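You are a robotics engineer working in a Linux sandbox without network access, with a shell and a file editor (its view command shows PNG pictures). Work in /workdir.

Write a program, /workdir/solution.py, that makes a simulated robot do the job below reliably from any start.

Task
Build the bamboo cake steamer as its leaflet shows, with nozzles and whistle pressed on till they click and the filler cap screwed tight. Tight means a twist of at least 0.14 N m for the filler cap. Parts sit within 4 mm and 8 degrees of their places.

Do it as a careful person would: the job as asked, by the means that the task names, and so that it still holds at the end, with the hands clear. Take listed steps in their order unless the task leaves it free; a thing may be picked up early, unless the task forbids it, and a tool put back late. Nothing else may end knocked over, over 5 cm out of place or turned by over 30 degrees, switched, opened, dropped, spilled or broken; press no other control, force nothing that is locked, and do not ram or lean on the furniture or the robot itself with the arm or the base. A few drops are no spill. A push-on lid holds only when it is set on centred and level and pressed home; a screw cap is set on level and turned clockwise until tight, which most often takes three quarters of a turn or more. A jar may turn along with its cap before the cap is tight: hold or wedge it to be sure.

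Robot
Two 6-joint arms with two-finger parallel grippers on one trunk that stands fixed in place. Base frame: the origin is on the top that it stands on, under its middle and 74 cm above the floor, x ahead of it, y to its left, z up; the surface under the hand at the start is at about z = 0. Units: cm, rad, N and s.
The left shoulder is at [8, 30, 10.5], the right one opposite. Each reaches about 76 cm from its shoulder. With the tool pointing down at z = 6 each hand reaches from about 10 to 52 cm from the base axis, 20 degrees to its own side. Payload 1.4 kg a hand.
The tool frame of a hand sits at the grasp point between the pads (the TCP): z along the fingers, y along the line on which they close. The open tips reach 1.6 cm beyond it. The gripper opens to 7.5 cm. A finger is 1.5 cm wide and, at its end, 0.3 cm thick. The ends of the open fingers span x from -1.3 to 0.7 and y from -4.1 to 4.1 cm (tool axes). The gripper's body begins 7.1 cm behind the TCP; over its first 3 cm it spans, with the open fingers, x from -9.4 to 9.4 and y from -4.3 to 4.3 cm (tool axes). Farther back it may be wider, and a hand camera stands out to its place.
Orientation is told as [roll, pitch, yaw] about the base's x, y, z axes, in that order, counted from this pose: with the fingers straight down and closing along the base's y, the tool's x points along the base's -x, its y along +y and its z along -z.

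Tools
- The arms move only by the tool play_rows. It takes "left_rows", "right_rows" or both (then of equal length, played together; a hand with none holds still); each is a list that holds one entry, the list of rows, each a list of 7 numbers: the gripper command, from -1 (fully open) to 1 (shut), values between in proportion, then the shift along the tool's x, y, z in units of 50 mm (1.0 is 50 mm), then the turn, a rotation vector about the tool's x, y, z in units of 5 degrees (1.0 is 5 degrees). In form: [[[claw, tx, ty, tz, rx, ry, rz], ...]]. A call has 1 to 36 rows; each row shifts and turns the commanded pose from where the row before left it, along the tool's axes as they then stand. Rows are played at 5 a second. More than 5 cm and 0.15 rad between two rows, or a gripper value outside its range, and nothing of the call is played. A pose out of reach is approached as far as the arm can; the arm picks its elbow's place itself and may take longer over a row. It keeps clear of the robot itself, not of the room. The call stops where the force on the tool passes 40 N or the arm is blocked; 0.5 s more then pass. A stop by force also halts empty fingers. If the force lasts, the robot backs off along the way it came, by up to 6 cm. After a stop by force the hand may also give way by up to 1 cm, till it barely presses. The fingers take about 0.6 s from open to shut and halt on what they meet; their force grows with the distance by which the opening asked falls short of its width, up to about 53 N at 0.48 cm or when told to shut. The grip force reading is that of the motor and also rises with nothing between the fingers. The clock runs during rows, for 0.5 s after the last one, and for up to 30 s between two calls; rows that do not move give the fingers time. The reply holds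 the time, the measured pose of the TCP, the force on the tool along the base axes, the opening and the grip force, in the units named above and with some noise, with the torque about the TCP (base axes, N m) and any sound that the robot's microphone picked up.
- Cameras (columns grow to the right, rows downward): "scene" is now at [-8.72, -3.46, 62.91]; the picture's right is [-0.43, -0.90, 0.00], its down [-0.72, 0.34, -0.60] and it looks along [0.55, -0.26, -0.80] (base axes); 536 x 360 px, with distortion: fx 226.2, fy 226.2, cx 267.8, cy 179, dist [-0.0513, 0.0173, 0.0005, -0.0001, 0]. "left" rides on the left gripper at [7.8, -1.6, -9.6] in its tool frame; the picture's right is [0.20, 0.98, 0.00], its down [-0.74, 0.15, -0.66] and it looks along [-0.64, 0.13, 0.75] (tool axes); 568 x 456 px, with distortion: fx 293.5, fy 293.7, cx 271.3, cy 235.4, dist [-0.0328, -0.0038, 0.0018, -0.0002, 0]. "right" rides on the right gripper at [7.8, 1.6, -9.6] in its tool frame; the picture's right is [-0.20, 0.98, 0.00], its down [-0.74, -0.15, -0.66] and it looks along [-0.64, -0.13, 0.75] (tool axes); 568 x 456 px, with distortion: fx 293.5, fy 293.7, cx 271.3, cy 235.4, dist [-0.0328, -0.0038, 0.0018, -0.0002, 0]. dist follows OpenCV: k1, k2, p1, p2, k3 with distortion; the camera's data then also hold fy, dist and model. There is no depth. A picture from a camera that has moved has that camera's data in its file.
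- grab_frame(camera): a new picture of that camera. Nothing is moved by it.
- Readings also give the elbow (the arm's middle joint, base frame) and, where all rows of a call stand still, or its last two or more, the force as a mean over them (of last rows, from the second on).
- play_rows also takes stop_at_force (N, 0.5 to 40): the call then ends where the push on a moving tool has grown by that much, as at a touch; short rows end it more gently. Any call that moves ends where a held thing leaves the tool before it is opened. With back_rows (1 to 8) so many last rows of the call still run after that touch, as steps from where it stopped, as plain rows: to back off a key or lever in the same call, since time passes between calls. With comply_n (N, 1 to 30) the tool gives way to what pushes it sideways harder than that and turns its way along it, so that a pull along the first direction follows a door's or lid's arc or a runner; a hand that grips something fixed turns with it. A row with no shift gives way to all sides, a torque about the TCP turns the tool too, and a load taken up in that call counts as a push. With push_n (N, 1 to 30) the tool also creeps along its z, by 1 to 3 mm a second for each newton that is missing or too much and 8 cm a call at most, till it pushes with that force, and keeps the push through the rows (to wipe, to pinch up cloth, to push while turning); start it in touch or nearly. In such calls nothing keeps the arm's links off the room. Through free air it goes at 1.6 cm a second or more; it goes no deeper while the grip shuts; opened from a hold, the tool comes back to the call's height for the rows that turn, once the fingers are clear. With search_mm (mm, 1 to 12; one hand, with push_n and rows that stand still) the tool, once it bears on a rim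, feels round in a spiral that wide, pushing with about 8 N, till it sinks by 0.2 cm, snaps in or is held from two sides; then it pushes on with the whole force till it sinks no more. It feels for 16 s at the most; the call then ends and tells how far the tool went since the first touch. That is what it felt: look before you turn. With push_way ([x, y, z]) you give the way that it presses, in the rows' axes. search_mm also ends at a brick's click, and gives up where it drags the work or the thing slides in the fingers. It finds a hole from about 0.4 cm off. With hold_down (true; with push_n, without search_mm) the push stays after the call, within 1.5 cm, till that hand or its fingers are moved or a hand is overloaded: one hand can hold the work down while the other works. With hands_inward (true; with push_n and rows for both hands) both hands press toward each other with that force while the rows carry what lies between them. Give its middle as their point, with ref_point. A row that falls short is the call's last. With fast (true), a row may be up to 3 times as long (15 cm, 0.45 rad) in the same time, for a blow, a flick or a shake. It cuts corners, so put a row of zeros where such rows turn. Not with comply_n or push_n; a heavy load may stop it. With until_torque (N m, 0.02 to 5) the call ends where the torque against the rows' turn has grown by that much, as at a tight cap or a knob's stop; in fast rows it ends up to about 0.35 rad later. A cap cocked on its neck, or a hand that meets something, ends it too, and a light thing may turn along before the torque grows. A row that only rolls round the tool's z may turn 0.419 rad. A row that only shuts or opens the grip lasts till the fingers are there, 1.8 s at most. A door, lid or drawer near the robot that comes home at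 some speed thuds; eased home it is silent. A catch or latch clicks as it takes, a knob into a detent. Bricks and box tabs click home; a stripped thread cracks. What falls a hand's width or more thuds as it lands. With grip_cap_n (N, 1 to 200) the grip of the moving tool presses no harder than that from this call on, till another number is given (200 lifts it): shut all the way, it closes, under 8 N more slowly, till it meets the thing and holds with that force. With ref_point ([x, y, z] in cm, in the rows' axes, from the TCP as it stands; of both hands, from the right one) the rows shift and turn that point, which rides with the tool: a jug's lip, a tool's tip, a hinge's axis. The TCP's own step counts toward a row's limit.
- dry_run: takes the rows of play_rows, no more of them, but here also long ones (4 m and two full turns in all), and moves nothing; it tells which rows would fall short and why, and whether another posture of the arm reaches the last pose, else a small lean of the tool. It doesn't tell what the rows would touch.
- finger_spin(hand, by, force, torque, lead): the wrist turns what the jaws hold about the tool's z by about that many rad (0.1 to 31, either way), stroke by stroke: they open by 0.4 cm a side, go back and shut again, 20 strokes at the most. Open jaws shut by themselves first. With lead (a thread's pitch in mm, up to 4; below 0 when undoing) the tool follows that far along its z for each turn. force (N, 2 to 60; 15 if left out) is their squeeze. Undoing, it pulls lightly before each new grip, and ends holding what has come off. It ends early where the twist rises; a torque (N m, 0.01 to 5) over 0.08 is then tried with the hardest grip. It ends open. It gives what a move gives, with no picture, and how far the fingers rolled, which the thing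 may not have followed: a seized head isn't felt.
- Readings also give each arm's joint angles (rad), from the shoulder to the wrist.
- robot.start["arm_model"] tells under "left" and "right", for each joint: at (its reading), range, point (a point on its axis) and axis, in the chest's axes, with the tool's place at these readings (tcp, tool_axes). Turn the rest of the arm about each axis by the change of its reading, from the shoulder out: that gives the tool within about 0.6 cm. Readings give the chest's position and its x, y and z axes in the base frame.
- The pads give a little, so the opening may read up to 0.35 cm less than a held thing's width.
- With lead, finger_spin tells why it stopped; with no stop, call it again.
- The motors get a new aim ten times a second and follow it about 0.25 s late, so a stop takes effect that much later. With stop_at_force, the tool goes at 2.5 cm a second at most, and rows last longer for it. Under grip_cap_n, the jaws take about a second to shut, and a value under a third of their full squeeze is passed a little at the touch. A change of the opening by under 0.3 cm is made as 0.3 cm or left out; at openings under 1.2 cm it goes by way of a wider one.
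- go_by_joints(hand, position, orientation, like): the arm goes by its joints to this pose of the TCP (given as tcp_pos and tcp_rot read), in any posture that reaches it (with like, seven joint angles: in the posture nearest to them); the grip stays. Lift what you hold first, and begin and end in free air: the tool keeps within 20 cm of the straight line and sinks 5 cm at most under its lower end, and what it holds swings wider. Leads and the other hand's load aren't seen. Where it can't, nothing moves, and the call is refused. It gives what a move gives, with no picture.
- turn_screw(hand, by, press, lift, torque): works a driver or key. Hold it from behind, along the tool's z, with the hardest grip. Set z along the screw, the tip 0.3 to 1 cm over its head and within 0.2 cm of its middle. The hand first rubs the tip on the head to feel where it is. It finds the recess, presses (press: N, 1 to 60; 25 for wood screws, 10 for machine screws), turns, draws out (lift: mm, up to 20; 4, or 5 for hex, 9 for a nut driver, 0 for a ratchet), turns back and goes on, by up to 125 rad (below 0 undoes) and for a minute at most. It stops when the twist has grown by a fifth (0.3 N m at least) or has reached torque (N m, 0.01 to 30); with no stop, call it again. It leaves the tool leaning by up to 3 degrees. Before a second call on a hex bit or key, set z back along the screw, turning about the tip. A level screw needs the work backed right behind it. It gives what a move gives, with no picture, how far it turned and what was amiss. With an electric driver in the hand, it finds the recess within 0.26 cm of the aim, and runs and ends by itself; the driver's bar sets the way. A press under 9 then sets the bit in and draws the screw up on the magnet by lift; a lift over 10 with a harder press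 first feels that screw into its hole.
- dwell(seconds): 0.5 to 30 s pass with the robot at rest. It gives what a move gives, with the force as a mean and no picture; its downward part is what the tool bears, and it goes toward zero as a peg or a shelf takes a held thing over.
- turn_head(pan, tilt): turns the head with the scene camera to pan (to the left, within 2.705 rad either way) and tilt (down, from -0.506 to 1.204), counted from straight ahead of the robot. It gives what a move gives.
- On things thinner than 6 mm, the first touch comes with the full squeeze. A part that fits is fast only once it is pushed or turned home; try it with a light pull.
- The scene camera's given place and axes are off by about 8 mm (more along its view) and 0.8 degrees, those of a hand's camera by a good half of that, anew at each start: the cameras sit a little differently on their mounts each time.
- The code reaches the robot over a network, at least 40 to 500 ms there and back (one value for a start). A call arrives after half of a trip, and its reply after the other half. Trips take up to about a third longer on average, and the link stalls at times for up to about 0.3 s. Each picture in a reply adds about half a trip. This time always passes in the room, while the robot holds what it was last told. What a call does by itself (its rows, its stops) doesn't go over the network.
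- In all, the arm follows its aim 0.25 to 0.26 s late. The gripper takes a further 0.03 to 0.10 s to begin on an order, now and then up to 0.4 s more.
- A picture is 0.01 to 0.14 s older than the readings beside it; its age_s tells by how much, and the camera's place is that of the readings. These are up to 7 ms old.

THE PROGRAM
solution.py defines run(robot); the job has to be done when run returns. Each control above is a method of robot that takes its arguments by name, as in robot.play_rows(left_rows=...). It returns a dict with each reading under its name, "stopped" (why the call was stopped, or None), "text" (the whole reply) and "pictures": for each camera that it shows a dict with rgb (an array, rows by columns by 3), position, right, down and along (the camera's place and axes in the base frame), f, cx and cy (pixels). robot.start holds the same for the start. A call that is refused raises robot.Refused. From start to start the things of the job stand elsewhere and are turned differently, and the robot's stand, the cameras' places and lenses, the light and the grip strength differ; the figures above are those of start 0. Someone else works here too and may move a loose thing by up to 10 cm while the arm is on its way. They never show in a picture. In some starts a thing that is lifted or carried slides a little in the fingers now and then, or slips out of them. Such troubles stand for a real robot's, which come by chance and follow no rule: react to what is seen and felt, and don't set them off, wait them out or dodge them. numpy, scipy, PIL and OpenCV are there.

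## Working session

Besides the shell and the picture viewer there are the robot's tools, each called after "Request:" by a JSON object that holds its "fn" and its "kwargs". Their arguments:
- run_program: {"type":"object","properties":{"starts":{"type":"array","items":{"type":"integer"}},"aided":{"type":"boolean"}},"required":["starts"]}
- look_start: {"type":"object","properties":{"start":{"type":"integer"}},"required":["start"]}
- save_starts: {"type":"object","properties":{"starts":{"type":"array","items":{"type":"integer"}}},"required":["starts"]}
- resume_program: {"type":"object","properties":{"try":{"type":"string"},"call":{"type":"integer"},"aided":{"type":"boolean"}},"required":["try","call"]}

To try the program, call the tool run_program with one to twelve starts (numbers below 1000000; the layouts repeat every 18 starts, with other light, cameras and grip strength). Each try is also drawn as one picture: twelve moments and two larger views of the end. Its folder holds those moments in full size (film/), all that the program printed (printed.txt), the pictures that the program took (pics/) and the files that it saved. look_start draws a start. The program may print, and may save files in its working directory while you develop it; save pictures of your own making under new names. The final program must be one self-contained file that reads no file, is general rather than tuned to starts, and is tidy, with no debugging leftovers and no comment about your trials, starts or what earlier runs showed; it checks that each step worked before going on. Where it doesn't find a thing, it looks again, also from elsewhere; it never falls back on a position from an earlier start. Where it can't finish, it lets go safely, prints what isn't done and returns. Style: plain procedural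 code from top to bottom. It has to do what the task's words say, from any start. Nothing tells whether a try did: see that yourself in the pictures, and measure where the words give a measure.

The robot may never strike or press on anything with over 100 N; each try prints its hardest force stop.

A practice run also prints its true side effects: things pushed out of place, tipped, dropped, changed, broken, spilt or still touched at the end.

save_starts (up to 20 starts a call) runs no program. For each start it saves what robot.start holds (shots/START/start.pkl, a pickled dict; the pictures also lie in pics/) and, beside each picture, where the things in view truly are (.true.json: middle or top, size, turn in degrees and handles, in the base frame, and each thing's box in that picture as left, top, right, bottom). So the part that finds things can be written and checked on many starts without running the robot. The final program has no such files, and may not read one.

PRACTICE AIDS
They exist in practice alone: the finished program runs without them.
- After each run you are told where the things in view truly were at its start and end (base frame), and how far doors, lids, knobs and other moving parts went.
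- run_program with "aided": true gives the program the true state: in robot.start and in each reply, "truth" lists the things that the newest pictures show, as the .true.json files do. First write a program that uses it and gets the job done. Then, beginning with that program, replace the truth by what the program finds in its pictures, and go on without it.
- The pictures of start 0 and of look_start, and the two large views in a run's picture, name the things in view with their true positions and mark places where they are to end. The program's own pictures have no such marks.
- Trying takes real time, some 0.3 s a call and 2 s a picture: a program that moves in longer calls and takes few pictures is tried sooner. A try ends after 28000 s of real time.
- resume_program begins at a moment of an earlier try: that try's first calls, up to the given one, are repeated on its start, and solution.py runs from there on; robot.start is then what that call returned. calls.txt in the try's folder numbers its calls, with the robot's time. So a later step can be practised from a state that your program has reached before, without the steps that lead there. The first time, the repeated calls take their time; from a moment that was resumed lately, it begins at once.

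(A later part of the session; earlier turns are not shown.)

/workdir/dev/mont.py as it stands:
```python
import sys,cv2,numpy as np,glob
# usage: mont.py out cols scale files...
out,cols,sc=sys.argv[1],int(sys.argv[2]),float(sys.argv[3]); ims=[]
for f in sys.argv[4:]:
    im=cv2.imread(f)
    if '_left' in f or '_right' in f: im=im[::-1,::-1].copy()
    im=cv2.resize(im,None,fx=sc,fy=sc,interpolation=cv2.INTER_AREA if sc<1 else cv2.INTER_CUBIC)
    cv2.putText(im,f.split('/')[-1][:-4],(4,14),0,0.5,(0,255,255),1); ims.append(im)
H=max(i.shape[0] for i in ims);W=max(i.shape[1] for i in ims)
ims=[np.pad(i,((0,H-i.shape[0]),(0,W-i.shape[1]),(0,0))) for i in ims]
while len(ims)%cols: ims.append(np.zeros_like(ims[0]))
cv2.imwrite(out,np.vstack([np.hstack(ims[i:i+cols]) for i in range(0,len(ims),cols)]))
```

Request:
{"fn": "run_program", "kwargs": {"starts": [18,19,20,22,23,24,25,27,28,29,32,34], "aided": true}}

```text
start 18: the program ran to its end; ended at 644 s after 239 calls; force stops 0; side effects: none; picture: runs/014_start18/film.png
truly, at the start (base frame, cm): steamer boiler middle [36.0, -33.8, 4.0], turned 176.0 degrees; steam deck middle [20.8, 1.5, 2.6], turned -83.0 degrees; sieve cup middle [12.2, -49.2, 1.6], turned -105.0 degrees; bamboo tube middle [34.4, 14.0, 3.5], turned -83.0 degrees; tube stopper middle [40.3, -49.2, 2.0], turned -90.0 degrees; sieve cup middle [32.3, -56.4, 2.0], turned -90.0 degrees; bamboo tube middle [35.3, 6.9, 3.5], turned -83.0 degrees; tube stopper middle [40.3, -56.4, 2.0], turned -90.0 degrees; sieve cup middle [14.3, -62.0, 1.6], turned -72.0 degrees; bamboo tube middle [36.1, -0.3, 3.5], turned -83.0 degrees; tube stopper middle [40.3, -63.6, 2.0], turned -90.0 degrees; sieve cup middle [32.3, -70.8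, 2.0], turned -90.0 degrees; bamboo tube middle [50.9, -15.2, 3.1], turned 93.0 degrees; tube stopper middle [40.3, -70.8, 2.0], turned -90.0 degrees; push rod middle [48.1, -68.0, 4.5], turned -90.0 degrees; steam nozzle middle [26.2, -47.0, 2.0], turned 55.0 degrees
truly, at the end (base frame, cm): steamer boiler middle [36.0, -33.8, 4.0], turned 176.0 degrees; steam deck middle [36.0, -33.7, 9.4], turned 176.0 degrees; sieve cup middle [12.2, -49.2, 1.6], turned -105.0 degrees; bamboo tube middle [34.4, 14.0, 3.5], turned -83.0 degrees; tube stopper middle [40.3, -49.2, 2.0], turned -90.0 degrees; sieve cup middle [32.3, -56.4, 2.0], turned -90.0 degrees; bamboo tube middle [35.3, 6.9, 3.5], turned -83.0 degrees; tube stopper middle [40.3, -56.4, 2.0], turned -90.0 degrees; sieve cup middle [14.3, -62.0, 1.6], turned -72.0 degrees; bamboo tube middle [36.1, -0.3, 3.5], turned -83.0 degrees; tube stopper middle [40.3, -63.6, 2.0], turned -90.0 degrees; sieve cup middle [32.3, -70.8, 2.0], turned -90.0 degrees; bamboo tube middle [50.9, -15.2, 3.1], turned 93.0 degrees; tube stopper middle [40.3, -70.8, 2.0], turned -90.0 degrees; push rod middle [48.1, -68.0, 4.5], turned -90.0 degrees; steam nozzle middle [26.2, -47.0, 2.0], turned 55.0 degrees
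Setback: the cap does not sit right
Setback: a cap is nowhere to be seen
Setback: a cap is nowhere to be seen
Setback: a cap is nowhere to be seen
Setback: a cap is nowhere to be seen
Not done: cap, tightening, nozzle, nozzle, nozzle, nozzle, rod, cup, cup, cup, cup, tube, tube, tube, tube, stopper, stopper, stopper, stopper

start 19: the program ran to its end; ended at 97 s after 49 calls; force stops 0; side effects: none; picture: runs/014_start19/film.png
truly, at the start (base frame, cm): steamer boiler middle [35.5, 18.1, 4.0], turned -89.0 degrees; steam deck middle [26.0, 49.0, 2.6], turned -88.0 degrees; sieve cup middle [32.3, -4.2, 2.0], turned -90.0 degrees; bamboo tube middle [40.7, 60.2, 3.5], turned -88.0 degrees; tube stopper middle [40.3, -4.2, 2.0], turned -90.0 degrees; sieve cup middle [16.4, -0.4, 1.6], turned -56.0 degrees; bamboo tube middle [40.9, 53.0, 3.5], turned -88.0 degrees; tube stopper middle [40.3, -11.4, 2.0], turned -90.0 degrees; sieve cup middle [25.2, -13.5, 2.0], turned 1.0 degrees; bamboo tube middle [41.1, 45.8, 3.5], turned -88.0 degrees; tube stopper middle [40.3, -18.6, 2.0], turned -90.0 degrees; sieve cup middle [32.3, -25.8, 2.0], turned -90.0 degrees; bamboo tube middle [47.7, 18.4, 3.1], turned 177.0 degrees; tube stopper middle [40.3, -25.8, 2.0], turned -90.0 degrees; push rod middle [48.1, -23.0, 4.5], turned -90.0 degrees; steam nozzle middle [31.8, -14.5, 2.0], turned 20.0 degrees
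truly, at the end (base frame, cm): steamer boiler middle [35.5, 18.1, 4.0], turned -89.0 degrees; steam deck middle [35.6, 18.3, 9.4], turned 91.0 degrees; sieve cup middle [32.3, -4.2, 2.0], turned -90.0 degrees; bamboo tube middle [40.7, 60.2, 3.5], turned -88.0 degrees; tube stopper middle [40.3, -4.2, 2.0], turned -90.0 degrees; sieve cup middle [16.4, -0.4, 1.6], turned -56.0 degrees; bamboo tube middle [40.9, 53.0, 3.5], turned -88.0 degrees; tube stopper middle [40.3, -11.4, 2.0], turned -90.0 degrees; sieve cup middle [25.2, -13.5, 2.0], turned 1.0 degrees; bamboo tube middle [41.1, 45.8, 3.5], turned -88.0 degrees; tube stopper middle [40.3, -18.6, 2.0], turned -90.0 degrees; sieve cup middle [32.3, -25.8, 2.0], turned -90.0 degrees; bamboo tube middle [47.7, 18.4, 3.1], turned 177.0 degrees; tube stopper middle [40.3, -25.8, 2.0], turned -90.0 degrees; push rod middle [48.1, -23.0, 4.5], turned -90.0 degrees; steam nozzle middle [31.8, -14.5, 2.0], turned 20.0 degrees
Setback: no arm gets the whistle to its place
Setback: no arm gets the whistle to its place
Setback: no arm gets the whistle to its place
Setback: no arm gets the whistle to its place
Setback: no arm gets the whistle to its place
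Not done: whistle, cap, tightening, nozzle, nozzle, nozzle, nozzle, rod, cup, cup, cup, cup, tube, tube, tube, tube, stopper, stopper, stopper, stopper

start 20: the program ran to its end; ended at 251 s after 116 calls; force stops 0; side effects: none; picture: runs/014_start20/film.png
truly, at the start (base frame, cm): steamer boiler middle [31.4, 12.3, 4.0], turned 80.0 degrees; steam deck middle [27.3, 45.1, 2.6], turned -84.0 degrees; sieve cup middle [29.5, -7.9, 2.0], turned 15.0 degrees; bamboo tube middle [41.2, 57.4, 3.5], turned -84.0 degrees; tube stopper middle [40.3, -9.2, 2.0], turned -90.0 degrees; sieve cup middle [32.3, -16.4, 2.0], turned -90.0 degrees; bamboo tube middle [41.9, 50.2, 3.5], turned -84.0 degrees; tube stopper middle [40.3, -16.4, 2.0], turned -90.0 degrees; sieve cup middle [23.3, -15.0, 2.0], turned -17.0 degrees; bamboo tube middle [42.6, 43.0, 3.5], turned -84.0 degrees; tube stopper middle [40.3, -23.6, 2.0], turned -90.0 degrees; sieve cup middle [32.3, -30.8, 2.0], turned -90.0 degrees; bamboo tube middle [46.0, 10.7, 3.1], turned -104.0 degrees; tube stopper middle [40.3, -30.8, 2.0], turned -90.0 degrees; push rod middle [48.1, -28.0, 4.5], turned -90.0 degrees; steam nozzle middle [14.5, -13.9, 1.6], turned 132.0 degrees
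truly, at the end (base frame, cm): steamer boiler middle [31.4, 12.3, 4.0], turned 80.0 degrees; steam deck middle [31.3, 12.4, 9.4], turned 80.0 degrees; sieve cup middle [29.5, -7.9, 2.0], turned 15.0 degrees; bamboo tube middle [41.2, 57.4, 3.5], turned -84.0 degrees; tube stopper middle [40.3, -9.2, 2.0], turned -90.0 degrees; sieve cup middle [32.3, -16.4, 2.0], turned -90.0 degrees; bamboo tube middle [41.9, 50.2, 3.5], turned -84.0 degrees; tube stopper middle [40.3, -16.4, 2.0], turned -90.0 degrees; sieve cup middle [23.3, -15.0, 2.0], turned -17.0 degrees; bamboo tube middle [42.6, 43.0, 3.5], turned -84.0 degrees; tube stopper middle [40.3, -23.6, 2.0], turned -90.0 degrees; sieve cup middle [32.3, -30.8, 2.0], turned -90.0 degrees; bamboo tube middle [46.0, 10.7, 3.1], turned -104.0 degrees; tube stopper middle [40.3, -30.8, 2.0], turned -90.0 degrees; push rod middle [48.1, -28.0, 4.5], turned -90.0 degrees; steam nozzle middle [14.5, -13.9, 1.6], turned 132.0 degrees
Setback: the arm was stopped on its way
Setback: the arm was stopped on its way
Setback: the arm was stopped on its way
Setback: the arm was stopped on its way
Setback: the arm was stopped on its way
Not done: tightening, nozzle, nozzle, nozzle, nozzle, rod, cup, cup, cup, cup, tube, tube, tube, tube, stopper, stopper, stopper, stopper

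start 22: the program ran to its end; ended at 195 s after 98 calls; force stops 0; side effects: none; picture: runs/014_start22/film.png
truly, at the start (base frame, cm): steamer boiler middle [32.1, 6.0, 4.0], turned 149.0 degrees; steam deck middle [22.1, 42.8, 2.6], turned -92.0 degrees; sieve cup middle [27.3, -14.2, 2.0], turned -90.0 degrees; bamboo tube middle [37.4, 53.2, 3.5], turned -92.0 degrees; tube stopper middle [35.3, -14.2, 2.0], turned -90.0 degrees; sieve cup middle [9.8, -15.1, 1.6], turned -8.0 degrees; bamboo tube middle [37.2, 46.0, 3.5], turned -92.0 degrees; tube stopper middle [35.3, -21.4, 2.0], turned -90.0 degrees; sieve cup middle [27.6, -27.2, 2.0], turned 82.0 degrees; bamboo tube middle [37.0, 38.8, 3.5], turned -92.0 degrees; tube stopper middle [35.3, -28.6, 2.0], turned -90.0 degrees; sieve cup middle [27.3, -35.8, 2.0], turned -90.0 degrees; bamboo tube middle [40.8, 33.2, 3.5], turned -82.0 degrees; tube stopper middle [35.3, -35.8, 2.0], turned -90.0 degrees; push rod middle [43.1, -33.0, 4.5], turned -90.0 degrees; steam nozzle middle [24.1, -20.8, 2.0], turned 29.0 degrees
truly, at the end (base frame, cm): steamer boiler middle [32.1, 6.0, 4.0], turned 149.0 degrees; steam deck middle [32.1, 6.2, 9.4], turned 149.0 degrees; sieve cup middle [27.3, -14.2, 2.0], turned -90.0 degrees; bamboo tube middle [37.4, 53.2, 3.5], turned -92.0 degrees; tube stopper middle [35.3, -14.2, 2.0], turned -90.0 degrees; sieve cup middle [9.8, -15.1, 1.6], turned -8.0 degrees; bamboo tube middle [37.2, 46.0, 3.5], turned -92.0 degrees; tube stopper middle [35.3, -21.4, 2.0], turned -90.0 degrees; sieve cup middle [27.6, -27.2, 2.0], turned 82.0 degrees; bamboo tube middle [37.0, 38.8, 3.5], turned -92.0 degrees; tube stopper middle [35.3, -28.6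, 2.0], turned -90.0 degrees; sieve cup middle [27.3, -35.8, 2.0], turned -90.0 degrees; bamboo tube middle [40.8, 33.2, 3.5], turned -82.0 degrees; tube stopper middle [35.3, -35.8, 2.0], turned -90.0 degrees; push rod middle [43.1, -33.0, 4.5], turned -90.0 degrees; steam nozzle middle [24.1, -20.8, 2.0], turned 29.0 degrees
Setback: the arm was stopped on its way
Setback: the arm was stopped on its way
Setback: the arm was stopped on its way
Setback: the arm was stopped on its way
Setback: the arm was stopped on its way
Not done: tightening, nozzle, nozzle, nozzle, nozzle, rod, cup, cup, cup, cup, tube, tube, tube, tube, stopper, stopper, stopper, stopper

start 23: the program ran to its end; ended at 210 s after 95 calls; force stops 0; side effects: none; picture: runs/014_start23/film.png
truly, at the start (base frame, cm): steamer boiler middle [33.9, 15.9, 4.0], turned -92.0 degrees; steam deck middle [26.6, 48.8, 2.6], turned -83.0 degrees; sieve cup middle [11.9, -7.2, 1.6], turned -101.0 degrees; tube stopper middle [40.3, -4.2, 2.0], turned -90.0 degrees; sieve cup middle [31.0, -15.7, 2.0], turned 103.0 degrees; bamboo tube middle [41.0, 54.3, 3.5], turned -83.0 degrees; tube stopper middle [40.3, -11.4, 2.0], turned -90.0 degrees; sieve cup middle [17.6, -18.5, 1.6], turned 110.0 degrees; bamboo tube middle [41.9, 47.2, 3.5], turned -83.0 degrees; tube stopper middle [40.3, -18.6, 2.0], turned -90.0 degrees; sieve cup middle [32.3, -25.8, 2.0], turned -90.0 degrees; bamboo tube middle [50.6, 16.0, 3.1], turned 108.0 degrees; tube stopper middle [40.3, -25.8, 2.0], turned -90.0 degrees; push rod middle [48.1, -23.0, 4.5], turned -90.0 degrees; steam nozzle middle [31.9, -8.3, 2.0], turned -79.0 degrees; steam nozzle middle [24.1, -8.4, 2.0], turned -77.0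 degrees
truly, at the end (base frame, cm): steamer boiler middle [37.6, -1.1, 4.0], turned -93.0 degrees; steam deck middle [26.6, 48.8, 2.6], turned -83.0 degrees; sieve cup middle [11.9, -7.2, 1.6], turned -101.0 degrees; bamboo tube middle [40.1, 61.5, 3.5], turned -83.0 degrees; tube stopper middle [41.7, -18.0, 2.0], turned -90.0 degrees; sieve cup middle [32.4, -29.5, 2.0], turned 103.0 degrees; bamboo tube middle [41.0, 54.3, 3.5], turned -83.0 degrees; tube stopper middle [41.7, -25.3, 2.0], turned -90.0 degrees; sieve cup middle [17.6, -18.5, 1.6], turned 110.0 degrees; bamboo tube middle [41.9, 47.2, 3.5], turned -83.0 degrees; tube stopper middle [41.6, -32.5, 2.0], turned -91.0 degrees; sieve cup middle [33.6, -39.7, 2.0], turned -91.0 degrees; bamboo tube middle [50.6, 16.0, 3.1], turned 108.0 degrees; tube stopper middle [41.6, -39.7, 2.0], turned -91.0 degrees; push rod middle [49.5, -37.0, 4.5], turned -89.0 degrees; steam nozzle middle [33.3, -22.2, 2.0], turned -79.0 degrees
Setback: the arm fell short of its goal
Setback: the arm fell short of its goal
Setback: the arm fell short of its goal
Setback: the arm fell short of its goal
Setback: the arm fell short of its goal
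Not done: deck, whistle, cap, tightening, nozzle, nozzle, nozzle, nozzle, rod, cup, cup, cup, cup, tube, tube, tube, tube, stopper, stopper, stopper, stopper

start 24: the program ran to its end; ended at 747 s after 393 calls; force stops 0; side effects: none; picture: runs/014_start24/film.png
truly, at the start (base frame, cm): steamer boiler middle [27.4, 11.1, 4.0], turned 152.0 degrees; steam deck middle [24.3, 46.9, 2.6], turned -92.0 degrees; sieve cup middle [32.4, -12.6, 2.0], turned 136.0 degrees; bamboo tube middle [39.7, 57.1, 3.5], turned -92.0 degrees; tube stopper middle [40.3, -9.2, 2.0], turned -90.0 degrees; sieve cup middle [10.1, -13.9, 1.6], turned -10.0 degrees; bamboo tube middle [39.5, 49.9, 3.5], turned -92.0 degrees; tube stopper middle [40.3, -16.4, 2.0], turned -90.0 degrees; sieve cup middle [17.4, -12.9, 1.6], turned -168.0 degrees; bamboo tube middle [39.2, 42.7, 3.5], turned -92.0 degrees; tube stopper middle [40.3, -23.6, 2.0], turned -90.0 degrees; sieve cup middle [32.3, -30.8, 2.0], turned -90.0 degrees; bamboo tube middle [48.0, 24.5, 3.1], turned -38.0 degrees; tube stopper middle [40.3, -30.8, 2.0], turned -90.0 degrees; push rod middle [48.1, -28.0, 4.5], turned -90.0 degrees; steam nozzle middle [30.7, -22.2, 2.0], turned 92.0 degrees
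truly, at the end (base frame, cm): steamer boiler middle [27.4, 11.2, 4.0], turned 151.0 degrees; steam deck middle [27.4, 11.0, 9.4], turned -29.0 degrees; sieve cup middle [34.3, 3.1, 11.5], turned 157.0 degrees; bamboo tube middle [17.0, 12.7, 15.0], turned 172.0 degrees; tube stopper middle [34.3, 3.2, 18.9], turned -98.0 degrees; sieve cup middle [28.6, 6.3, 11.5], turned 30.0 degrees; bamboo tube middle [34.3, 3.2, 15.0], turned -158.0 degrees; tube stopper middle [17.0, 12.6, 18.9], turned -39.0 degrees; sieve cup middle [16.9, 12.7, 11.5], turned -106.0 degrees; bamboo tube middle [28.5, 6.4, 15.0], turned -157.0 degrees; tube stopper middle [22.6, 9.6, 18.9], turned -27.0 degrees; sieve cup middle [22.8, 9.5, 11.5], turned -19.0 degrees; bamboo tube middle [22.7, 9.6, 15.0], turned -83.0 degrees; tube stopper middle [28.5, 6.4, 18.9], turned -26.0 degrees; push rod middle [34.0, 12.8, 12.4], turned -36.0 degrees; steam nozzle middle [34.3, 3.1, 9.9], turned 128.0 degrees
The steamer is built.

start 25: the program ran to its end; ended at 1107 s after 555 calls; force stops 0; side effects: none; picture: runs/014_start25/film.png
truly, at the start (base frame, cm): steamer boiler middle [29.8, -24.2, 4.0], turned -9.0 degrees; steam deck middle [26.7, 5.2, 2.6], turned -83.0 degrees; sieve cup middle [28.4, -46.9, 2.0], turned 95.0 degrees; bamboo tube middle [40.2, 17.8, 3.5], turned -83.0 degrees; tube stopper middle [40.3, -49.2, 2.0], turned -90.0 degrees; sieve cup middle [9.1, -47.7, 1.6], turned -161.0 degrees; bamboo tube middle [41.1, 10.6, 3.5], turned -83.0 degrees; tube stopper middle [40.3, -56.4, 2.0], turned -90.0 degrees; sieve cup middle [16.8, -68.7, 1.6], turned -169.0 degrees; bamboo tube middle [42.0, 3.5, 3.5], turned -83.0 degrees; tube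 stopper middle [40.3, -63.6, 2.0], turned -90.0 degrees; sieve cup middle [32.3, -70.8, 2.0], turned -90.0 degrees; bamboo tube middle [39.5, -4.1, 3.5], turned 123.0 degrees; tube stopper middle [40.3, -70.8, 2.0], turned -90.0 degrees; push rod middle [48.1, -68.0, 4.5], turned -90.0 degrees; steam nozzle middle [21.8, -50.4, 2.0], turned -30.0 degrees
truly, at the end (base frame, cm): steamer boiler middle [29.8, -24.1, 4.0], turned -9.0 degrees; steam deck middle [29.9, -24.2, 9.4], turned 170.0 degrees; sieve cup middle [33.8, -21.3, 11.5], turned 157.0 degrees; bamboo tube middle [20.7, -18.8, 15.0], turned -103.0 degrees; tube stopper middle [40.3, -22.3, 18.9], turned -49.0 degrees; sieve cup middle [40.3, -22.3, 11.5], turned -40.0 degrees; bamboo tube middle [40.2, -22.3, 15.0], turned -115.0 degrees; tube stopper middle [33.8, -21.5, 18.9], turned -28.0 degrees; sieve cup middle [20.8, -18.9, 11.5], turned -68.0 degrees; bamboo tube middle [27.4, -20.3, 15.0], turned -106.0 degrees; tube stopper middle [27.5, -20.3, 18.9], turned -21.0 degrees; sieve cup middle [27.3, -20.1, 11.5], turned -33.0 degrees; bamboo tube middle [33.8, -21.4, 15.0], turned 108.0 degrees; tube stopper middle [20.8, -18.7, 18.9], turned 1.0 degrees; push rod middle [24.1, -28.0, 12.4], turned -57.0 degrees; steam nozzle middle [20.8, -18.9, 9.9], turned 51.0 degrees
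Setback: the cup does not go home
Setback: the cup does not go home
Setback: the cup does not go home
The steamer is built.

start 27: the program ran to its end; ended at 48 s after 23 calls; force stops 2, the hardest at 49 N; side effects: none; picture: runs/014_start27/film.png
truly, at the start (base frame, cm): steamer boiler middle [22.3, 2.5, 4.0], turned 31.0 degrees; steam deck middle [24.8, 35.8, 2.6], turned -94.0 degrees; sieve cup middle [12.5, -17.0, 1.6], turned -39.0 degrees; bamboo tube middle [40.6, 45.5, 3.5], turned -94.0 degrees; tube stopper middle [35.3, -19.2, 2.0], turned -90.0 degrees; sieve cup middle [27.3, -26.4, 2.0], turned -90.0 degrees; bamboo tube middle [40.0, 38.3, 3.5], turned -94.0 degrees; tube stopper middle [35.3, -26.4, 2.0], turned -90.0 degrees; sieve cup middle [27.3, -33.6, 2.0], turned -90.0 degrees; bamboo tube middle [39.5, 31.1, 3.5], turned -94.0 degrees; tube stopper middle [35.3, -33.6, 2.0], turned -90.0 degrees; sieve cup middle [27.3, -40.8, 2.0], turned -90.0 degrees; bamboo tube middle [44.5, 13.1, 3.1], turned -125.0 degrees; tube stopper middle [35.3, -40.8, 2.0], turned -90.0 degrees; push rod middle [43.1, -38.0, 4.5], turned -90.0 degrees; steam nozzle middle [24.6, -19.5, 2.0], turned -110.0 degrees
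truly, at the end (base frame, cm): steamer boiler middle [22.3, 2.5, 4.0], turned 31.0 degrees; steam deck middle [24.8, 35.8, 2.6], turned -94.0 degrees; sieve cup middle [12.5, -17.0, 1.6], turned -39.0 degrees; bamboo tube middle [40.6, 45.5, 3.5], turned -94.0 degrees; tube stopper middle [35.3, -19.2, 2.0], turned -90.0 degrees; sieve cup middle [27.3, -26.4, 2.0], turned -90.0 degrees; bamboo tube middle [40.0, 38.3, 3.5], turned -94.0 degrees; tube stopper middle [35.3, -26.4, 2.0], turned -90.0 degrees; sieve cup middle [27.3, -33.6, 2.0], turned -90.0 degrees; bamboo tube middle [39.5, 31.1, 3.5], turned -94.0 degrees; tube stopper middle [35.3, -33.6, 2.0], turned -90.0 degrees; sieve cup middle [27.3, -40.8, 2.0], turned -90.0 degrees; bamboo tube middle [44.5, 13.1, 3.1], turned -125.0 degrees; tube stopper middle [35.3, -40.8, 2.0], turned -90.0 degrees; push rod middle [43.1, -38.0, 4.5], turned -90.0 degrees; steam nozzle middle [24.6, -19.5, 2.0], turned -110.0 degrees
Setback: the arm was stopped on its way
Setback: the arm was stopped on its way
Setback: the arm was stopped on its way
Setback: the arm was stopped on its way
Setback: the arm was stopped on its way
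Setback: the arm was stopped on its way
Setback: the arm was stopped on its way
Setback: the arm was stopped on its way
Setback: the arm was stopped on its way
Setback: the arm was stopped on its way
Setback: the arm was stopped on its way
Setback: the arm was stopped on its way
Setback: the arm was stopped on its way
Not done: deck, whistle, cap, tightening, nozzle, nozzle, nozzle, nozzle, rod, cup, cup, cup, cup, tube, tube, tube, tube, stopper, stopper, stopper, stopper

start 28: the program ran to its end; ended at 745 s after 407 calls; force stops 0; side effects: none; picture: runs/014_start28/film.png
truly, at the start (base frame, cm): steamer boiler middle [34.8, 10.6, 4.0], turned 162.0 degrees; steam deck middle [27.9, 45.6, 2.6], turned -96.0 degrees; sieve cup middle [30.9, -8.2, 2.0], turned -70.0 degrees; bamboo tube middle [43.8, 54.9, 3.5], turned -96.0 degrees; tube stopper middle [40.3, -9.2, 2.0], turned -90.0 degrees; sieve cup middle [32.2, -22.2, 2.0], turned -73.0 degrees; bamboo tube middle [43.1, 47.7, 3.5], turned -96.0 degrees; tube stopper middle [40.3, -16.4, 2.0], turned -90.0 degrees; sieve cup middle [10.2, -7.5, 1.6], turned 141.0 degrees; bamboo tube middle [42.4, 40.6, 3.5], turned -96.0 degrees; tube stopper middle [40.3, -23.6, 2.0], turned -90.0 degrees; sieve cup middle [32.3, -30.8, 2.0], turned -90.0 degrees; bamboo tube middle [38.5, 27.1, 3.1], turned -2.0 degrees; tube stopper middle [40.3, -30.8, 2.0], turned -90.0 degrees; push rod middle [48.1, -28.0, 4.5], turned -90.0 degrees; steam nozzle middle [23.1, -12.2, 2.0], turned -42.0 degrees
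truly, at the end (base frame, cm): steamer boiler middle [34.8, 10.6, 4.0], turned 162.0 degrees; steam deck middle [34.8, 10.6, 9.4], turned -18.0 degrees; sieve cup middle [36.8, 6.1, 11.5], turned -47.0 degrees; bamboo tube middle [43.2, 3.9, 15.0], turned -176.0 degrees; tube stopper middle [36.9, 5.9, 18.9], turned -79.0 degrees; sieve cup middle [30.6, 8.3, 11.5], turned -62.0 degrees; bamboo tube middle [36.9, 6.0, 15.1], turned -162.0 degrees; tube stopper middle [43.3, 3.8, 18.9], turned -76.0 degrees; sieve cup middle [43.1, 4.0, 11.5], turned 180.0 degrees; bamboo tube middle [24.1, 10.4, 15.0], turned -158.0 degrees; tube stopper middle [24.0, 10.4, 18.9], turned -27.0 degrees; sieve cup middle [24.3, 10.4, 11.5], turned -17.0 degrees; bamboo tube middle [30.6, 8.3, 15.0], turned -38.0 degrees; tube stopper middle [30.6, 8.3, 18.9], turned -26.0 degrees; push rod middle [41.1, 13.5, 12.4], turned -1.0 degrees; steam nozzle middle [30.5, 8.3, 9.9], turned -15.0 degrees
The steamer is built.

start 29: the program ran to its end; ended at 233 s after 104 calls; force stops 0; side effects: none; picture: runs/014_start29/film.png
truly, at the start (base frame, cm): steamer boiler middle [36.5, 12.4, 4.0], turned 169.0 degrees; steam deck middle [27.8, 46.9, 2.6], turned -89.0 degrees; sieve cup middle [32.3, -9.2, 2.0], turned -90.0 degrees; bamboo tube middle [42.7, 57.9, 3.5], turned -89.0 degrees; tube stopper middle [40.3, -9.2, 2.0], turned -90.0 degrees; sieve cup middle [32.3, -16.4, 2.0], turned -90.0 degrees; bamboo tube middle [42.8, 50.7, 3.5], turned -89.0 degrees; tube stopper middle [40.3, -16.4, 2.0], turned -90.0 degrees; sieve cup middle [10.0, -9.2, 1.6], turned -135.0 degrees; bamboo tube middle [42.9, 43.5, 3.5], turned -89.0 degrees; tube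 stopper middle [40.3, -23.6, 2.0], turned -90.0 degrees; sieve cup middle [32.3, -30.8, 2.0], turned -90.0 degrees; bamboo tube middle [55.5, 37.3, 3.1], turned -23.0 degrees; tube stopper middle [40.3, -30.8, 2.0], turned -90.0 degrees; push rod middle [48.1, -28.0, 4.5], turned -90.0 degrees; steam nozzle middle [23.8, -7.2, 2.0], turned 165.0 degrees
truly, at the end (base frame, cm): steamer boiler middle [36.5, 12.4, 4.0], turned 169.0 degrees; steam deck middle [36.5, 12.5, 9.4], turned 169.0 degrees; sieve cup middle [32.3, -9.2, 2.0], turned -90.0 degrees; bamboo tube middle [42.7, 57.9, 3.5], turned -89.0 degrees; tube stopper middle [40.3, -9.2, 2.0], turned -90.0 degrees; sieve cup middle [32.3, -16.4, 2.0], turned -90.0 degrees; bamboo tube middle [42.8, 50.7, 3.5], turned -89.0 degrees; tube stopper middle [40.3, -16.4, 2.0], turned -90.0 degrees; sieve cup middle [10.0, -9.2, 1.6], turned -135.0 degrees; bamboo tube middle [42.9, 43.5, 3.5], turned -89.0 degrees; tube stopper middle [40.3, -23.6, 2.0], turned -90.0 degrees; sieve cup middle [32.3, -30.8, 2.0], turned -90.0 degrees; bamboo tube middle [55.5, 37.3, 3.1], turned -23.0 degrees; tube stopper middle [40.3, -30.8, 2.0], turned -90.0 degrees; push rod middle [48.1, -28.0, 4.5], turned -90.0 degrees; steam nozzle middle [23.8, -7.2, 2.0], turned 165.0 degrees
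Setback: the deck has slipped out of the fingers
Setback: the arm was stopped on its way
Setback: the arm was stopped on its way
Setback: the arm was stopped on its way
Setback: the arm was stopped on its way
Not done: tightening, nozzle, nozzle, nozzle, nozzle, rod, cup, cup, cup, cup, tube, tube, tube, tube, stopper, stopper, stopper, stopper

start 32: the program ran to its end; ended at 241 s after 94 calls; force stops 0; side effects: none; picture: runs/014_start32/film.png
truly, at the start (base frame, cm): steamer boiler middle [23.3, 16.9, 4.0], turned 84.0 degrees; steam deck middle [21.4, 51.0, 2.6], turned -84.0 degrees; sieve cup middle [19.2, -17.6, 2.0], turned -155.0 degrees; bamboo tube middle [35.2, 63.3, 3.5], turned -84.0 degrees; tube stopper middle [35.3, -4.2, 2.0], turned -90.0 degrees; sieve cup middle [27.3, -11.4, 2.0], turned -90.0 degrees; tube stopper middle [35.3, -11.4, 2.0], turned -90.0 degrees; sieve cup middle [26.6, -18.0, 2.0], turned 76.0 degrees; bamboo tube middle [36.7, 49.0, 3.5], turned -84.0 degrees; tube stopper middle [35.3, -18.6, 2.0], turned -90.0 degrees; sieve cup middle [27.3, -25.8, 2.0], turned -90.0 degrees; bamboo tube middle [41.7, 20.1, 3.1], turned -91.0 degrees; tube stopper middle [35.3, -25.8, 2.0], turned -90.0 degrees; push rod middle [43.1, -23.0, 4.5], turned -90.0 degrees; steam nozzle middle [25.7, -4.9, 2.0], turned -117.0 degrees; steam nozzle middle [10.0, -8.9, 1.6], turned -137.0 degrees
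truly, at the end (base frame, cm): steamer boiler middle [36.9, 0.4, 4.0], turned 50.0 degrees; steam deck middle [21.4, 51.0, 2.6], turned -84.0 degrees; sieve cup middle [20.5, -32.0, 2.0], turned -153.0 degrees; bamboo tube middle [35.2, 63.3, 3.5], turned -84.0 degrees; tube stopper middle [36.5, -18.3, 2.0], turned -90.0 degrees; sieve cup middle [28.5, -25.6, 2.0], turned -89.0 degrees; bamboo tube middle [36.0, 56.2, 3.5], turned -84.0 degrees; tube stopper middle [36.5, -25.4, 2.0], turned -90.0 degrees; sieve cup middle [27.8, -32.2, 2.0], turned 78.0 degrees; bamboo tube middle [36.7, 49.0, 3.5], turned -84.0 degrees; tube stopper middle [36.6, -32.7, 2.0], turned -90.0 degrees; sieve cup middle [28.6, -39.9, 2.0], turned -89.0 degrees; bamboo tube middle [44.8, 18.2, 3.1], turned -53.0 degrees; tube stopper middle [36.6, -39.9, 2.0], turned -89.0 degrees; push rod middle [44.2, -37.0, 4.5], turned -91.0 degrees; steam nozzle middle [26.9, -19.1, 2.0], turned -117.0 degrees
Setback: the arm fell short of its goal
Setback: the arm fell short of its goal
Setback: the arm fell short of its goal
Setback: the arm fell short of its goal
Setback: the arm fell short of its goal
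Not done: deck, whistle, cap, tightening, nozzle, nozzle, nozzle, nozzle, rod, cup, cup, cup, cup, tube, tube, tube, tube, stopper, stopper, stopper, stopper

start 34: the program ran to its end; ended at 225 s after 113 calls; force stops 1, the hardest at 40 N; side effects: none; picture: runs/014_start34/film.png
truly, at the start (base frame, cm): steamer boiler middle [30.1, 17.3, 4.0], turned -91.0 degrees; steam deck middle [16.4, 52.0, 2.6], turned -90.0 degrees; sieve cup middle [9.7, -1.4, 1.6], turned -84.0 degrees; bamboo tube middle [31.4, 62.8, 3.5], turned -90.0 degrees; tube stopper middle [35.3, -4.2, 2.0], turned -90.0 degrees; sieve cup middle [19.9, -10.6, 2.0], turned -118.0 degrees; bamboo tube middle [31.4, 55.6, 3.5], turned -90.0 degrees; tube stopper middle [35.3, -11.4, 2.0], turned -90.0 degrees; sieve cup middle [23.9, -18.0, 2.0], turned -177.0 degrees; bamboo tube middle [31.4, 48.4, 3.5], turned -90.0 degrees; tube stopper middle [35.3, -18.6, 2.0], turned -90.0 degrees; sieve cup middle [27.3, -25.8, 2.0], turned -90.0 degrees; bamboo tube middle [44.6, 21.0, 3.1], turned -85.0 degrees; tube stopper middle [35.3, -25.8, 2.0], turned -90.0 degrees; push rod middle [43.1, -23.0, 4.5], turned -90.0 degrees; steam nozzle middle [7.7, -8.3, 1.6], turned -136.0 degrees
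truly, at the end (base frame, cm): steamer boiler middle [30.9, 16.0, 4.0], turned -90.0 degrees; steam deck middle [30.8, 15.9, 9.4], turned -90.0 degrees; sieve cup middle [9.7, -1.4, 1.6], turned -84.0 degrees; bamboo tube middle [31.4, 62.8, 3.5], turned -90.0 degrees; tube stopper middle [35.3, -4.2, 2.0], turned -90.0 degrees; sieve cup middle [19.9, -10.6, 2.0], turned -118.0 degrees; bamboo tube middle [31.4, 55.6, 3.5], turned -90.0 degrees; tube stopper middle [35.3, -11.4, 2.0], turned -90.0 degrees; sieve cup middle [23.9, -18.0, 2.0], turned -177.0 degrees; bamboo tube middle [31.4, 48.4, 3.5], turned -90.0 degrees; tube stopper middle [35.3, -18.6, 2.0], turned -90.0 degrees; sieve cup middle [27.3, -25.8, 2.0], turned -90.0 degrees; bamboo tube middle [44.6, 21.0, 3.1], turned -85.0 degrees; tube stopper middle [35.3, -25.8, 2.0], turned -90.0 degrees; push rod middle [43.1, -23.0, 4.5], turned -90.0 degrees; steam nozzle middle [7.7, -8.3, 1.6], turned -136.0 degrees
Setback: the arm was stopped on its way
Setback: things have changed round the whistle
Setback: the fingers did not get round the whistle
Setback: the fingers did not get round the whistle
Setback: things have changed round the whistle
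Not done: whistle, cap, tightening, nozzle, nozzle, nozzle, nozzle, rod, cup, cup, cup, cup, tube, tube, tube, tube, stopper, stopper, stopper, stopper
```

```bash
cd /workdir; cat > dev/why.sh <<'E'
#!/bin/sh
# why.sh run [k-th setback] [lines before] [after]
f=/workdir/runs/$1/out.txt; n=$(grep -v truth $f | grep -n SETBACK | sed -n "${2:-1}p" | cut -d: -f1)
echo "## $1"; grep -v truth $f | sed -n "$((n-${3:-6})),$((n+${4:-0}))p" | sed -E "s/ +/ /g; s/'stops so far': [0-9]+//" | cut -c1-${W:-230}
E
chmod +x dev/why.sh; dev/why.sh 014_start20 1 5 3; dev/why.sh 014_start22 1 3; dev/why.sh 014_start27 1 5 3; dev/why.sh 014_start34 1 5; dev/why.sh 014_start23 1 5;  dev/why.sh 014_start32 1 5
```

```text
## 014_start20
 #100 LOOK right dec1:62/4 cap2:54/0 tub13:68/0 lost: []
 rel (-8.52 4.11 1.67 y-50 l0.3)
==== TIGHTEN call 100
 #101 t198 play r n20 [28.31, 2.9, 15.49] F [0.2, -1.2, -1.7] M [0.0, -0.03, 0.02] o 5.28 g 0.0 {'right hand out of reach, approached as far as the arm can': 'row 15 (row 15: joint 4 at its end (1 is at the shoulder); short by 0.3
 trail [0. 0. 0.] [0. 0. 0.] tool (27.86 2.85 15.22 y134 l171.6) 
 SETBACK the arm was stopped on its way
#102 t204 play r n25 [40.29, -29.88, 26.76] F [0.0, 0.5, -0.4] M [0.01, -0.01, 0.0] o 7.48 g 0.2 
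 trail [0. 0.02 0. ] [-0.33 0.42 0.2 ] tool (39.59 -30.22 26.95 y0 l145.4) 
#103 LOOK scene dec1:61/0 cup20:62/0 cup16:67/0 cup8:78/0 cap2:83/0 cup12:73/0 sto18:57/0 sto10:62/0 sto14:60/0 sto6:63/0 tub13:73/0 tub9:78/1 tub5:79/0 tub17:70/0 noz15:58/1 noz19:53/0 whi4:38/0 noz11:60/0 noz7:60/0 rod3:52/0 los
## 014_start22
==== TIGHTEN call 82
 #83 t152 play r n18 [38.58, -4.38, 15.3] F [1.5, -0.3, 0.3] M [-0.05, -0.02, -0.04] o 5.26 g 0.0 {'right hand out of reach, approached as far as the arm can': 'row 12 (row 12: joint 4 at its end (1 is at the shoulder); short by 0
 trail [0. 0. 0.] [0. 0. 0.] tool (38.34 -3.49 15.23 y97 l165.3) 
 SETBACK the arm was stopped on its way
## 014_start27
 trail [ 0.13 -0.25 -0.03] [ 0.23 0.01 -0.24] tool (25.63 -2.40 26.97 y55 l144.8) 
#10 LOOK right ?dec1:0 ?boi0:44 ?tub5:0 ?sto6:0 ?cap2:0 ?noz7:0 ?rod3:0 ?cup8:0 ?whi4:0 lost: ['boi0', 'dec1', 'cap2', 'rod3', 'whi4', 'tub5', 'sto6', 'noz7', 'cup8', 'tub9', 'sto10', 'noz11', 'cup12', 'tub13', 'sto14', 'noz15', '
HUNT boi0
 #11 t28 play r n28 [30.64, -50.86, 27.44] F [1.3, 1.9, 0.6] M [-0.14, 0.11, 0.15] o 7.06 g 0.1 stopped in row 21 (right hand): the force on the tool passed its limit at 49 N (the readings are from after the stop) {'stops so far':
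 trail [0. 0. 0.] [0. 0. 0.] tool (30.64 -50.86 27.44 y-30 l144.0) 
 SETBACK the arm was stopped on its way
#12 t30 play r n13 [28.43, -49.97, 28.15] F [-0.7, -0.6, 0.1] M [0.07, -0.09, -0.01] o 7.5 g 0.2 stopped in row 5 (right hand): the force on the tool passed its limit at 44 N (the readings are from after the stop) {'the right fore
 trail [0. 0. 0.] [0. 0. 0.] tool (28.43 -49.97 28.15 y-29 l141.2) 
HUNT boi0
## 014_start34
 #25 t63 play r n11 [43.04, -30.28, 27.75] F [0.1, 0.4, -0.5] M [0.0, -0.04, 0.06] o 7.49 g 0.0 
 trail [-0.11 0.06 0.09] [ 0.25 -0.1 -0.24] tool (41.48 -30.26 29.09 y-0 l144.4) 
 #26 LOOK scene boi0:79/49 cup8:73/0 cup16:69/0 cup20:62/0 cup12:45/18 sto18:60/43 cap2:82/29 tub9:68/0 tub5:82/0 noz15:61/0 noz7:64/0 noz11:59/16 noz19:59/0 rod3:62/0 whi4:44/0 ?dec1:0 ?tub13:28 +sto6:63(34.25 -19.50 0.40 y-0 l0.
 #27 t68 play r n18 [40.97, 3.55, 11.17] F [0.7, 1.1, 2.7] M [-0.01, 0.11, 0.01] o 7.49 g 0.0 stopped in row 16 (right hand): the force on the tool passed its limit at 40 N (the readings are from after the stop) {'stops so far': '
 trail [0. 0. 0.] [0. 0. 0.] tool (40.07 1.26 16.53 y82 l153.3) 
 SETBACK the arm was stopped on its way
## 014_start23
## 014_start32sed: invalid option -- '5'
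Usage: sed [OPTION]... {script-only-if-no-other-script} [input-file]...

  -n, --quiet, --silent
                 suppress automatic printing of pattern space
      --debug
                 annotate program execution
  -e script, --expression=script
                 add the script to the commands to be executed
  -f script-file, --file=script-file
                 add the contents of script-file to the commands to be executed
  --follow-symlinks
                 follow symlinks when processing in place
  -i[SUFFIX], --in-place[=SUFFIX]
                 edit files in place (makes backup if SUFFIX supplied)
  -l N, --line-length=N
                 specify the desired line-wrap length for the 'l' command
  --posix
                 disable all GNU extensions.
  -E, -r, --regexp-extended
                 use extended regular expressions in the script
                 (for portability use POSIX -E).
  -s, --separate
                 consider files as separate rather than as a single,
                 continuous long stream.
      --sandbox
                 operate in sandbox mode (disable e/r/w commands).
  -u, --unbuffered
                 load minimal amounts of data from the input files and flush
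                 the output buffers more often
  -z, --null-data
                 separate lines by NUL characters
      --help     display this help and exit
      --version  output version information and exit

If no -e, --expression, -f, or --file option is given, then the first
non-option argument is taken as the sed script to interpret.  All
remaining arguments are names of input files; if no input files are
specified, then the standard input is read.

GNU sed home page: <https://www.gnu.org/software/sed/>.
General help using GNU software: <https://www.gnu.org/gethelp/>.
sed: invalid option -- '5'
Usage: sed [OPTION]... {script-only-if-no-other-script} [input-file]...

  -n, --quiet, --silent
                 suppress automatic printing of pattern space
      --debug
                 annotate program execution
  -e script, --expression=script
                 add the script to the commands to be executed
  -f script-file, --file=script-file
                 add the contents of script-file to the commands to be executed
  --follow-symlinks
                 follow symlinks when processing in place
  -i[SUFFIX], --in-place[=SUFFIX]
                 edit files in place (makes backup if SUFFIX supplied)
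  -l N, --line-length=N
                 specify the desired line-wrap length for the 'l' command
  --posix
                 disable all GNU extensions.
  -E, -r, --regexp-extended
                 use extended regular expressions in the script
                 (for portability use POSIX -E).
  -s, --separate
                 consider files as separate rather than as a single,
                 continuous long stream.
      --sandbox
                 operate in sandbox mode (disable e/r/w commands).
  -u, --unbuffered
                 load minimal amounts of data from the input files and flush
                 the output buffers more often
  -z, --null-data
                 separate lines by NUL characters
      --help     display this help and exit
      --version  output version information and exit

If no -e, --expression, -f, or --file option is given, then the first
non-option argument is taken as the sed script to interpret.  All
remaining arguments are names of input files; if no input files are
specified, then the standard input is read.

GNU sed home page: <https://www.gnu.org/software/sed/>.
General help using GNU software: <https://www.gnu.org/gethelp/>.
```

```bash
cd /workdir && for s in 27 23 32 34; do echo "## $s"; grep -v -E "truth|trail" runs/014_start$s/out.txt | head -12 | sed -E "s/ +/ /g; s/M \[[^]]*\] o.*g [0-9.]+//; s/ [-0-9.]+ y[-0-9]+ l0.0//g; s/lost:.*//" | cut -c1-200; done; python3 dev/mont.py v/a.png 2 1.2 runs/014_start27/pics/00[1-9]_scene.png runs/014_start23/pics/004_scene.png runs/014_start32/pics/004_scene.png runs/014_start34/pics/004_scene.png
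```

```text
## 27
#1 t3 play l n10 [40.06, 29.84, 26.92] F [0.1, -0.3, -0.1]  
#2 t6 play r n10 [40.03, -29.92, 27.14] F [0.2, -0.3, 1.1]  
#3 t11 play l n18 [11.88, 63.61, 27.01] F [0.6, -0.1, 0.2]  
#4 LOOK scene ?dec1:0 ?boi0:0 ?tub5:0 ?sto6:0 ?cap2:0 ?noz7:0 ?rod3:0 ?cup8:0 ?whi4:0 
#5 t16 play r n14 [25.6, -2.39, 26.96] F [-0.6, -0.4, -0.1]  
#6 LOOK scene ?dec1:0 ?boi0:0 ?tub5:0 ?sto6:0 ?cap2:0 ?noz7:0 ?rod3:0 ?cup8:0 ?whi4:0 
#7 t18 play l n3 [11.83, 63.62, 26.97] F [0.8, -0.6, -0.2]  
#8 LOOK left ?dec1:0 ?boi0:0 ?tub5:0 ?sto6:0 ?cap2:0 ?noz7:0 ?rod3:0 ?cup8:0 ?whi4:0 
#9 t21 play r n3 [25.63, -2.4, 26.97] F [-0.1, -0.3, -0.6]  
#10 LOOK right ?dec1:0 ?boi0:44 ?tub5:0 ?sto6:0 ?cap2:0 ?noz7:0 ?rod3:0 ?cup8:0 ?whi4:0 
HUNT boi0
 #11 t28 play r n28 [30.64, -50.86, 27.44] F [1.3, 1.9, 0.6]  stopped in row 21 (right hand): the force on the tool passed its limit at 49 N (the readings are from after the stop) {'stops so far': '1,
## 23
#1 t3 play l n10 [39.98, 29.8, 26.98] F [-0.6, 0.3, 0.6]  
#2 t6 play r n10 [40.01, -30.01, 26.98] F [-1.1, 1.0, -0.5]  
#3 t10 play l n18 [11.85, 63.38, 27.01] F [0.4, 0.7, 0.8]  
#4 LOOK scene +dec1:54(27.40 49.00) +boi0:86(34.15 15.69) +tub5:82(41.90 54.57) +tub9:77(42.84 47.42) +tub13:73(41.19 62.01) +tub17:73(51.61 15.80) +sto6:64(40.69 -19.11) +sto10:63(40.52 -26.18) +sto1
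#5 t19 play l n11 [22.6, 47.44, 13.71] F [0.5, -0.1, 0.8]  
#6 LOOK left dec1:71/1 tub9:85/0 tub5:78/0 tub13:80/0 
#7 t22 play l n10 [22.66, 45.69, 13.54] F [-0.3, -0.5, 0.8]  
#8 LOOK left dec1:70/2 tub9:90/0 tub5:89/0 tub13:74/0 
#9 t26 play l n15 [28.91, 18.08, 16.87] F [-0.5, -0.9, -0.8]  
#10 LOOK left boi0:81/3 sto18:74/1 tub17:76/0 
#11 t30 play l n14 [31.68, 19.57, 17.05] F [0.6, 0.5, 0.5]  
#12 LOOK left boi0:86/5 tub17:70/5 noz11:55/1 
## 32
#1 t3 play l n10 [40.03, 29.62, 26.94] F [0.8, 0.3, -0.4]  
#2 t6 play r n10 [39.99, -30.02, 26.78] F [-0.5, -0.8, -0.7]  
#3 t10 play l n18 [11.98, 63.43, 27.01] F [0.8, -1.0, -0.4]  
#4 LOOK scene ?dec1:12 +boi0:84(22.94 17.47) +tub5:80(41.87 20.71) +tub9:80(36.24 57.29) +tub13:77(37.02 50.16) ?tub17:40 +sto6:64(35.05 -25.27) +sto10:63(35.05 -18.00) +sto14:62(35.05 -10.78) +sto18:
#5 t20 play r n14 [25.49, -2.08, 26.87] F [-0.4, -1.0, -0.8]  
#6 LOOK scene boi0:85/0 cup12:67/1 cup20:64/0 cup16:69/0 cup8:67/0 sto18:62/0 sto14:59/0 sto10:60/0 sto6:50/0 tub5:80/0 tub13:78/0 tub9:81/0 noz7:66/0 noz15:57/0 noz19:60/0 noz11:59/0 whi4:48/0 ?dec1:
#7 t24 play r n14 [39.97, -30.09, 26.94] F [0.7, 0.5, 0.6]  
#8 t29 play l n20 [18.58, 20.41, 16.81] F [0.6, 0.8, 0.8]  
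#9 LOOK left boi0:78/5 tub5:73/3 noz19:64/5 ?dec1:0 ?tub17:32 
#10 t34 play l n17 [22.98, 22.03, 16.44] F [0.1, 0.5, -0.7]  
#11 LOOK left boi0:86/4 tub5:85/3 ?dec1:0 ?tub17:28 
#12 t36 play l n3 [23.06, 21.99, 16.45] F [0.3, 0.7, 1.1]  
## 34
#1 t3 play l n10 [39.88, 29.96, 26.9] F [0.6, 0.3, 1.4]  
#2 t6 play r n10 [40.0, -30.0, 26.98] F [1.0, 0.2, 0.6]  
#3 t10 play l n18 [11.85, 63.38, 26.98] F [0.4, 1.2, 1.0]  
#4 LOOK scene ?dec1:0 +boi0:85(29.57 16.93) +tub5:83(31.12 48.04) +tub9:69(44.42 20.66) ?tub13:31 +sto6:68(35.07 -26.06) +sto10:64(35.04 -11.62) +sto14:63(34.98 -18.73) +sto18:62(35.01 -4.30) +cap2:85
#5 t18 play r n14 [25.28, -2.17, 26.97] F [0.2, -0.1, 0.2]  
#6 LOOK scene boi0:87/0 cup8:72/0 cup16:70/0 cup20:63/0 cup12:69/0 sto18:60/0 sto10:61/0 sto14:66/0 sto6:66/0 tub9:70/0 tub5:83/0 noz15:61/0 noz7:64/0 noz11:61/0 noz19:62/0 whi4:46/0 ?dec1:0 ?tub13:29
#7 t22 play r n14 [39.95, -29.89, 27.11] F [-0.5, 0.3, -1.1]  
#8 t27 play l n20 [25.28, 19.58, 16.96] F [-0.2, -0.4, 0.4]  
#9 LOOK left boi0:87/1 sto18:82/1 tub9:75/2 ?dec1:0 ?tub13:15 
#10 t32 play l n14 [27.81, 20.44, 17.63] F [-1.0, 0.2, 0.1]  
#11 LOOK left boi0:85/2 tub9:70/4 noz11:44/2 ?dec1:0 ?tub13:0 
#12 t34 play l n3 [27.8, 20.44, 17.63] F [0.2, 0.0, 0.5]  [ WARN:0@0.041] global loadsave.cpp:275 findDecoder imread_('runs/014_start23/pics/004_scene.png'): can't open/read file: check file path/integrity
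Traceback (most recent call last):
  File "/workdir/dev/mont.py", line 7, in <module>
    im=cv2.resize(im,None,fx=sc,fy=sc,interpolation=cv2.INTER_AREA if sc<1 else cv2.INTER_CUBIC)
cv2.error: OpenCV(4.12.0) /io/opencv/modules/imgproc/src/resize.cpp:4208: error: (-215:Assertion failed) !ssize.empty() in function 'resize'
```

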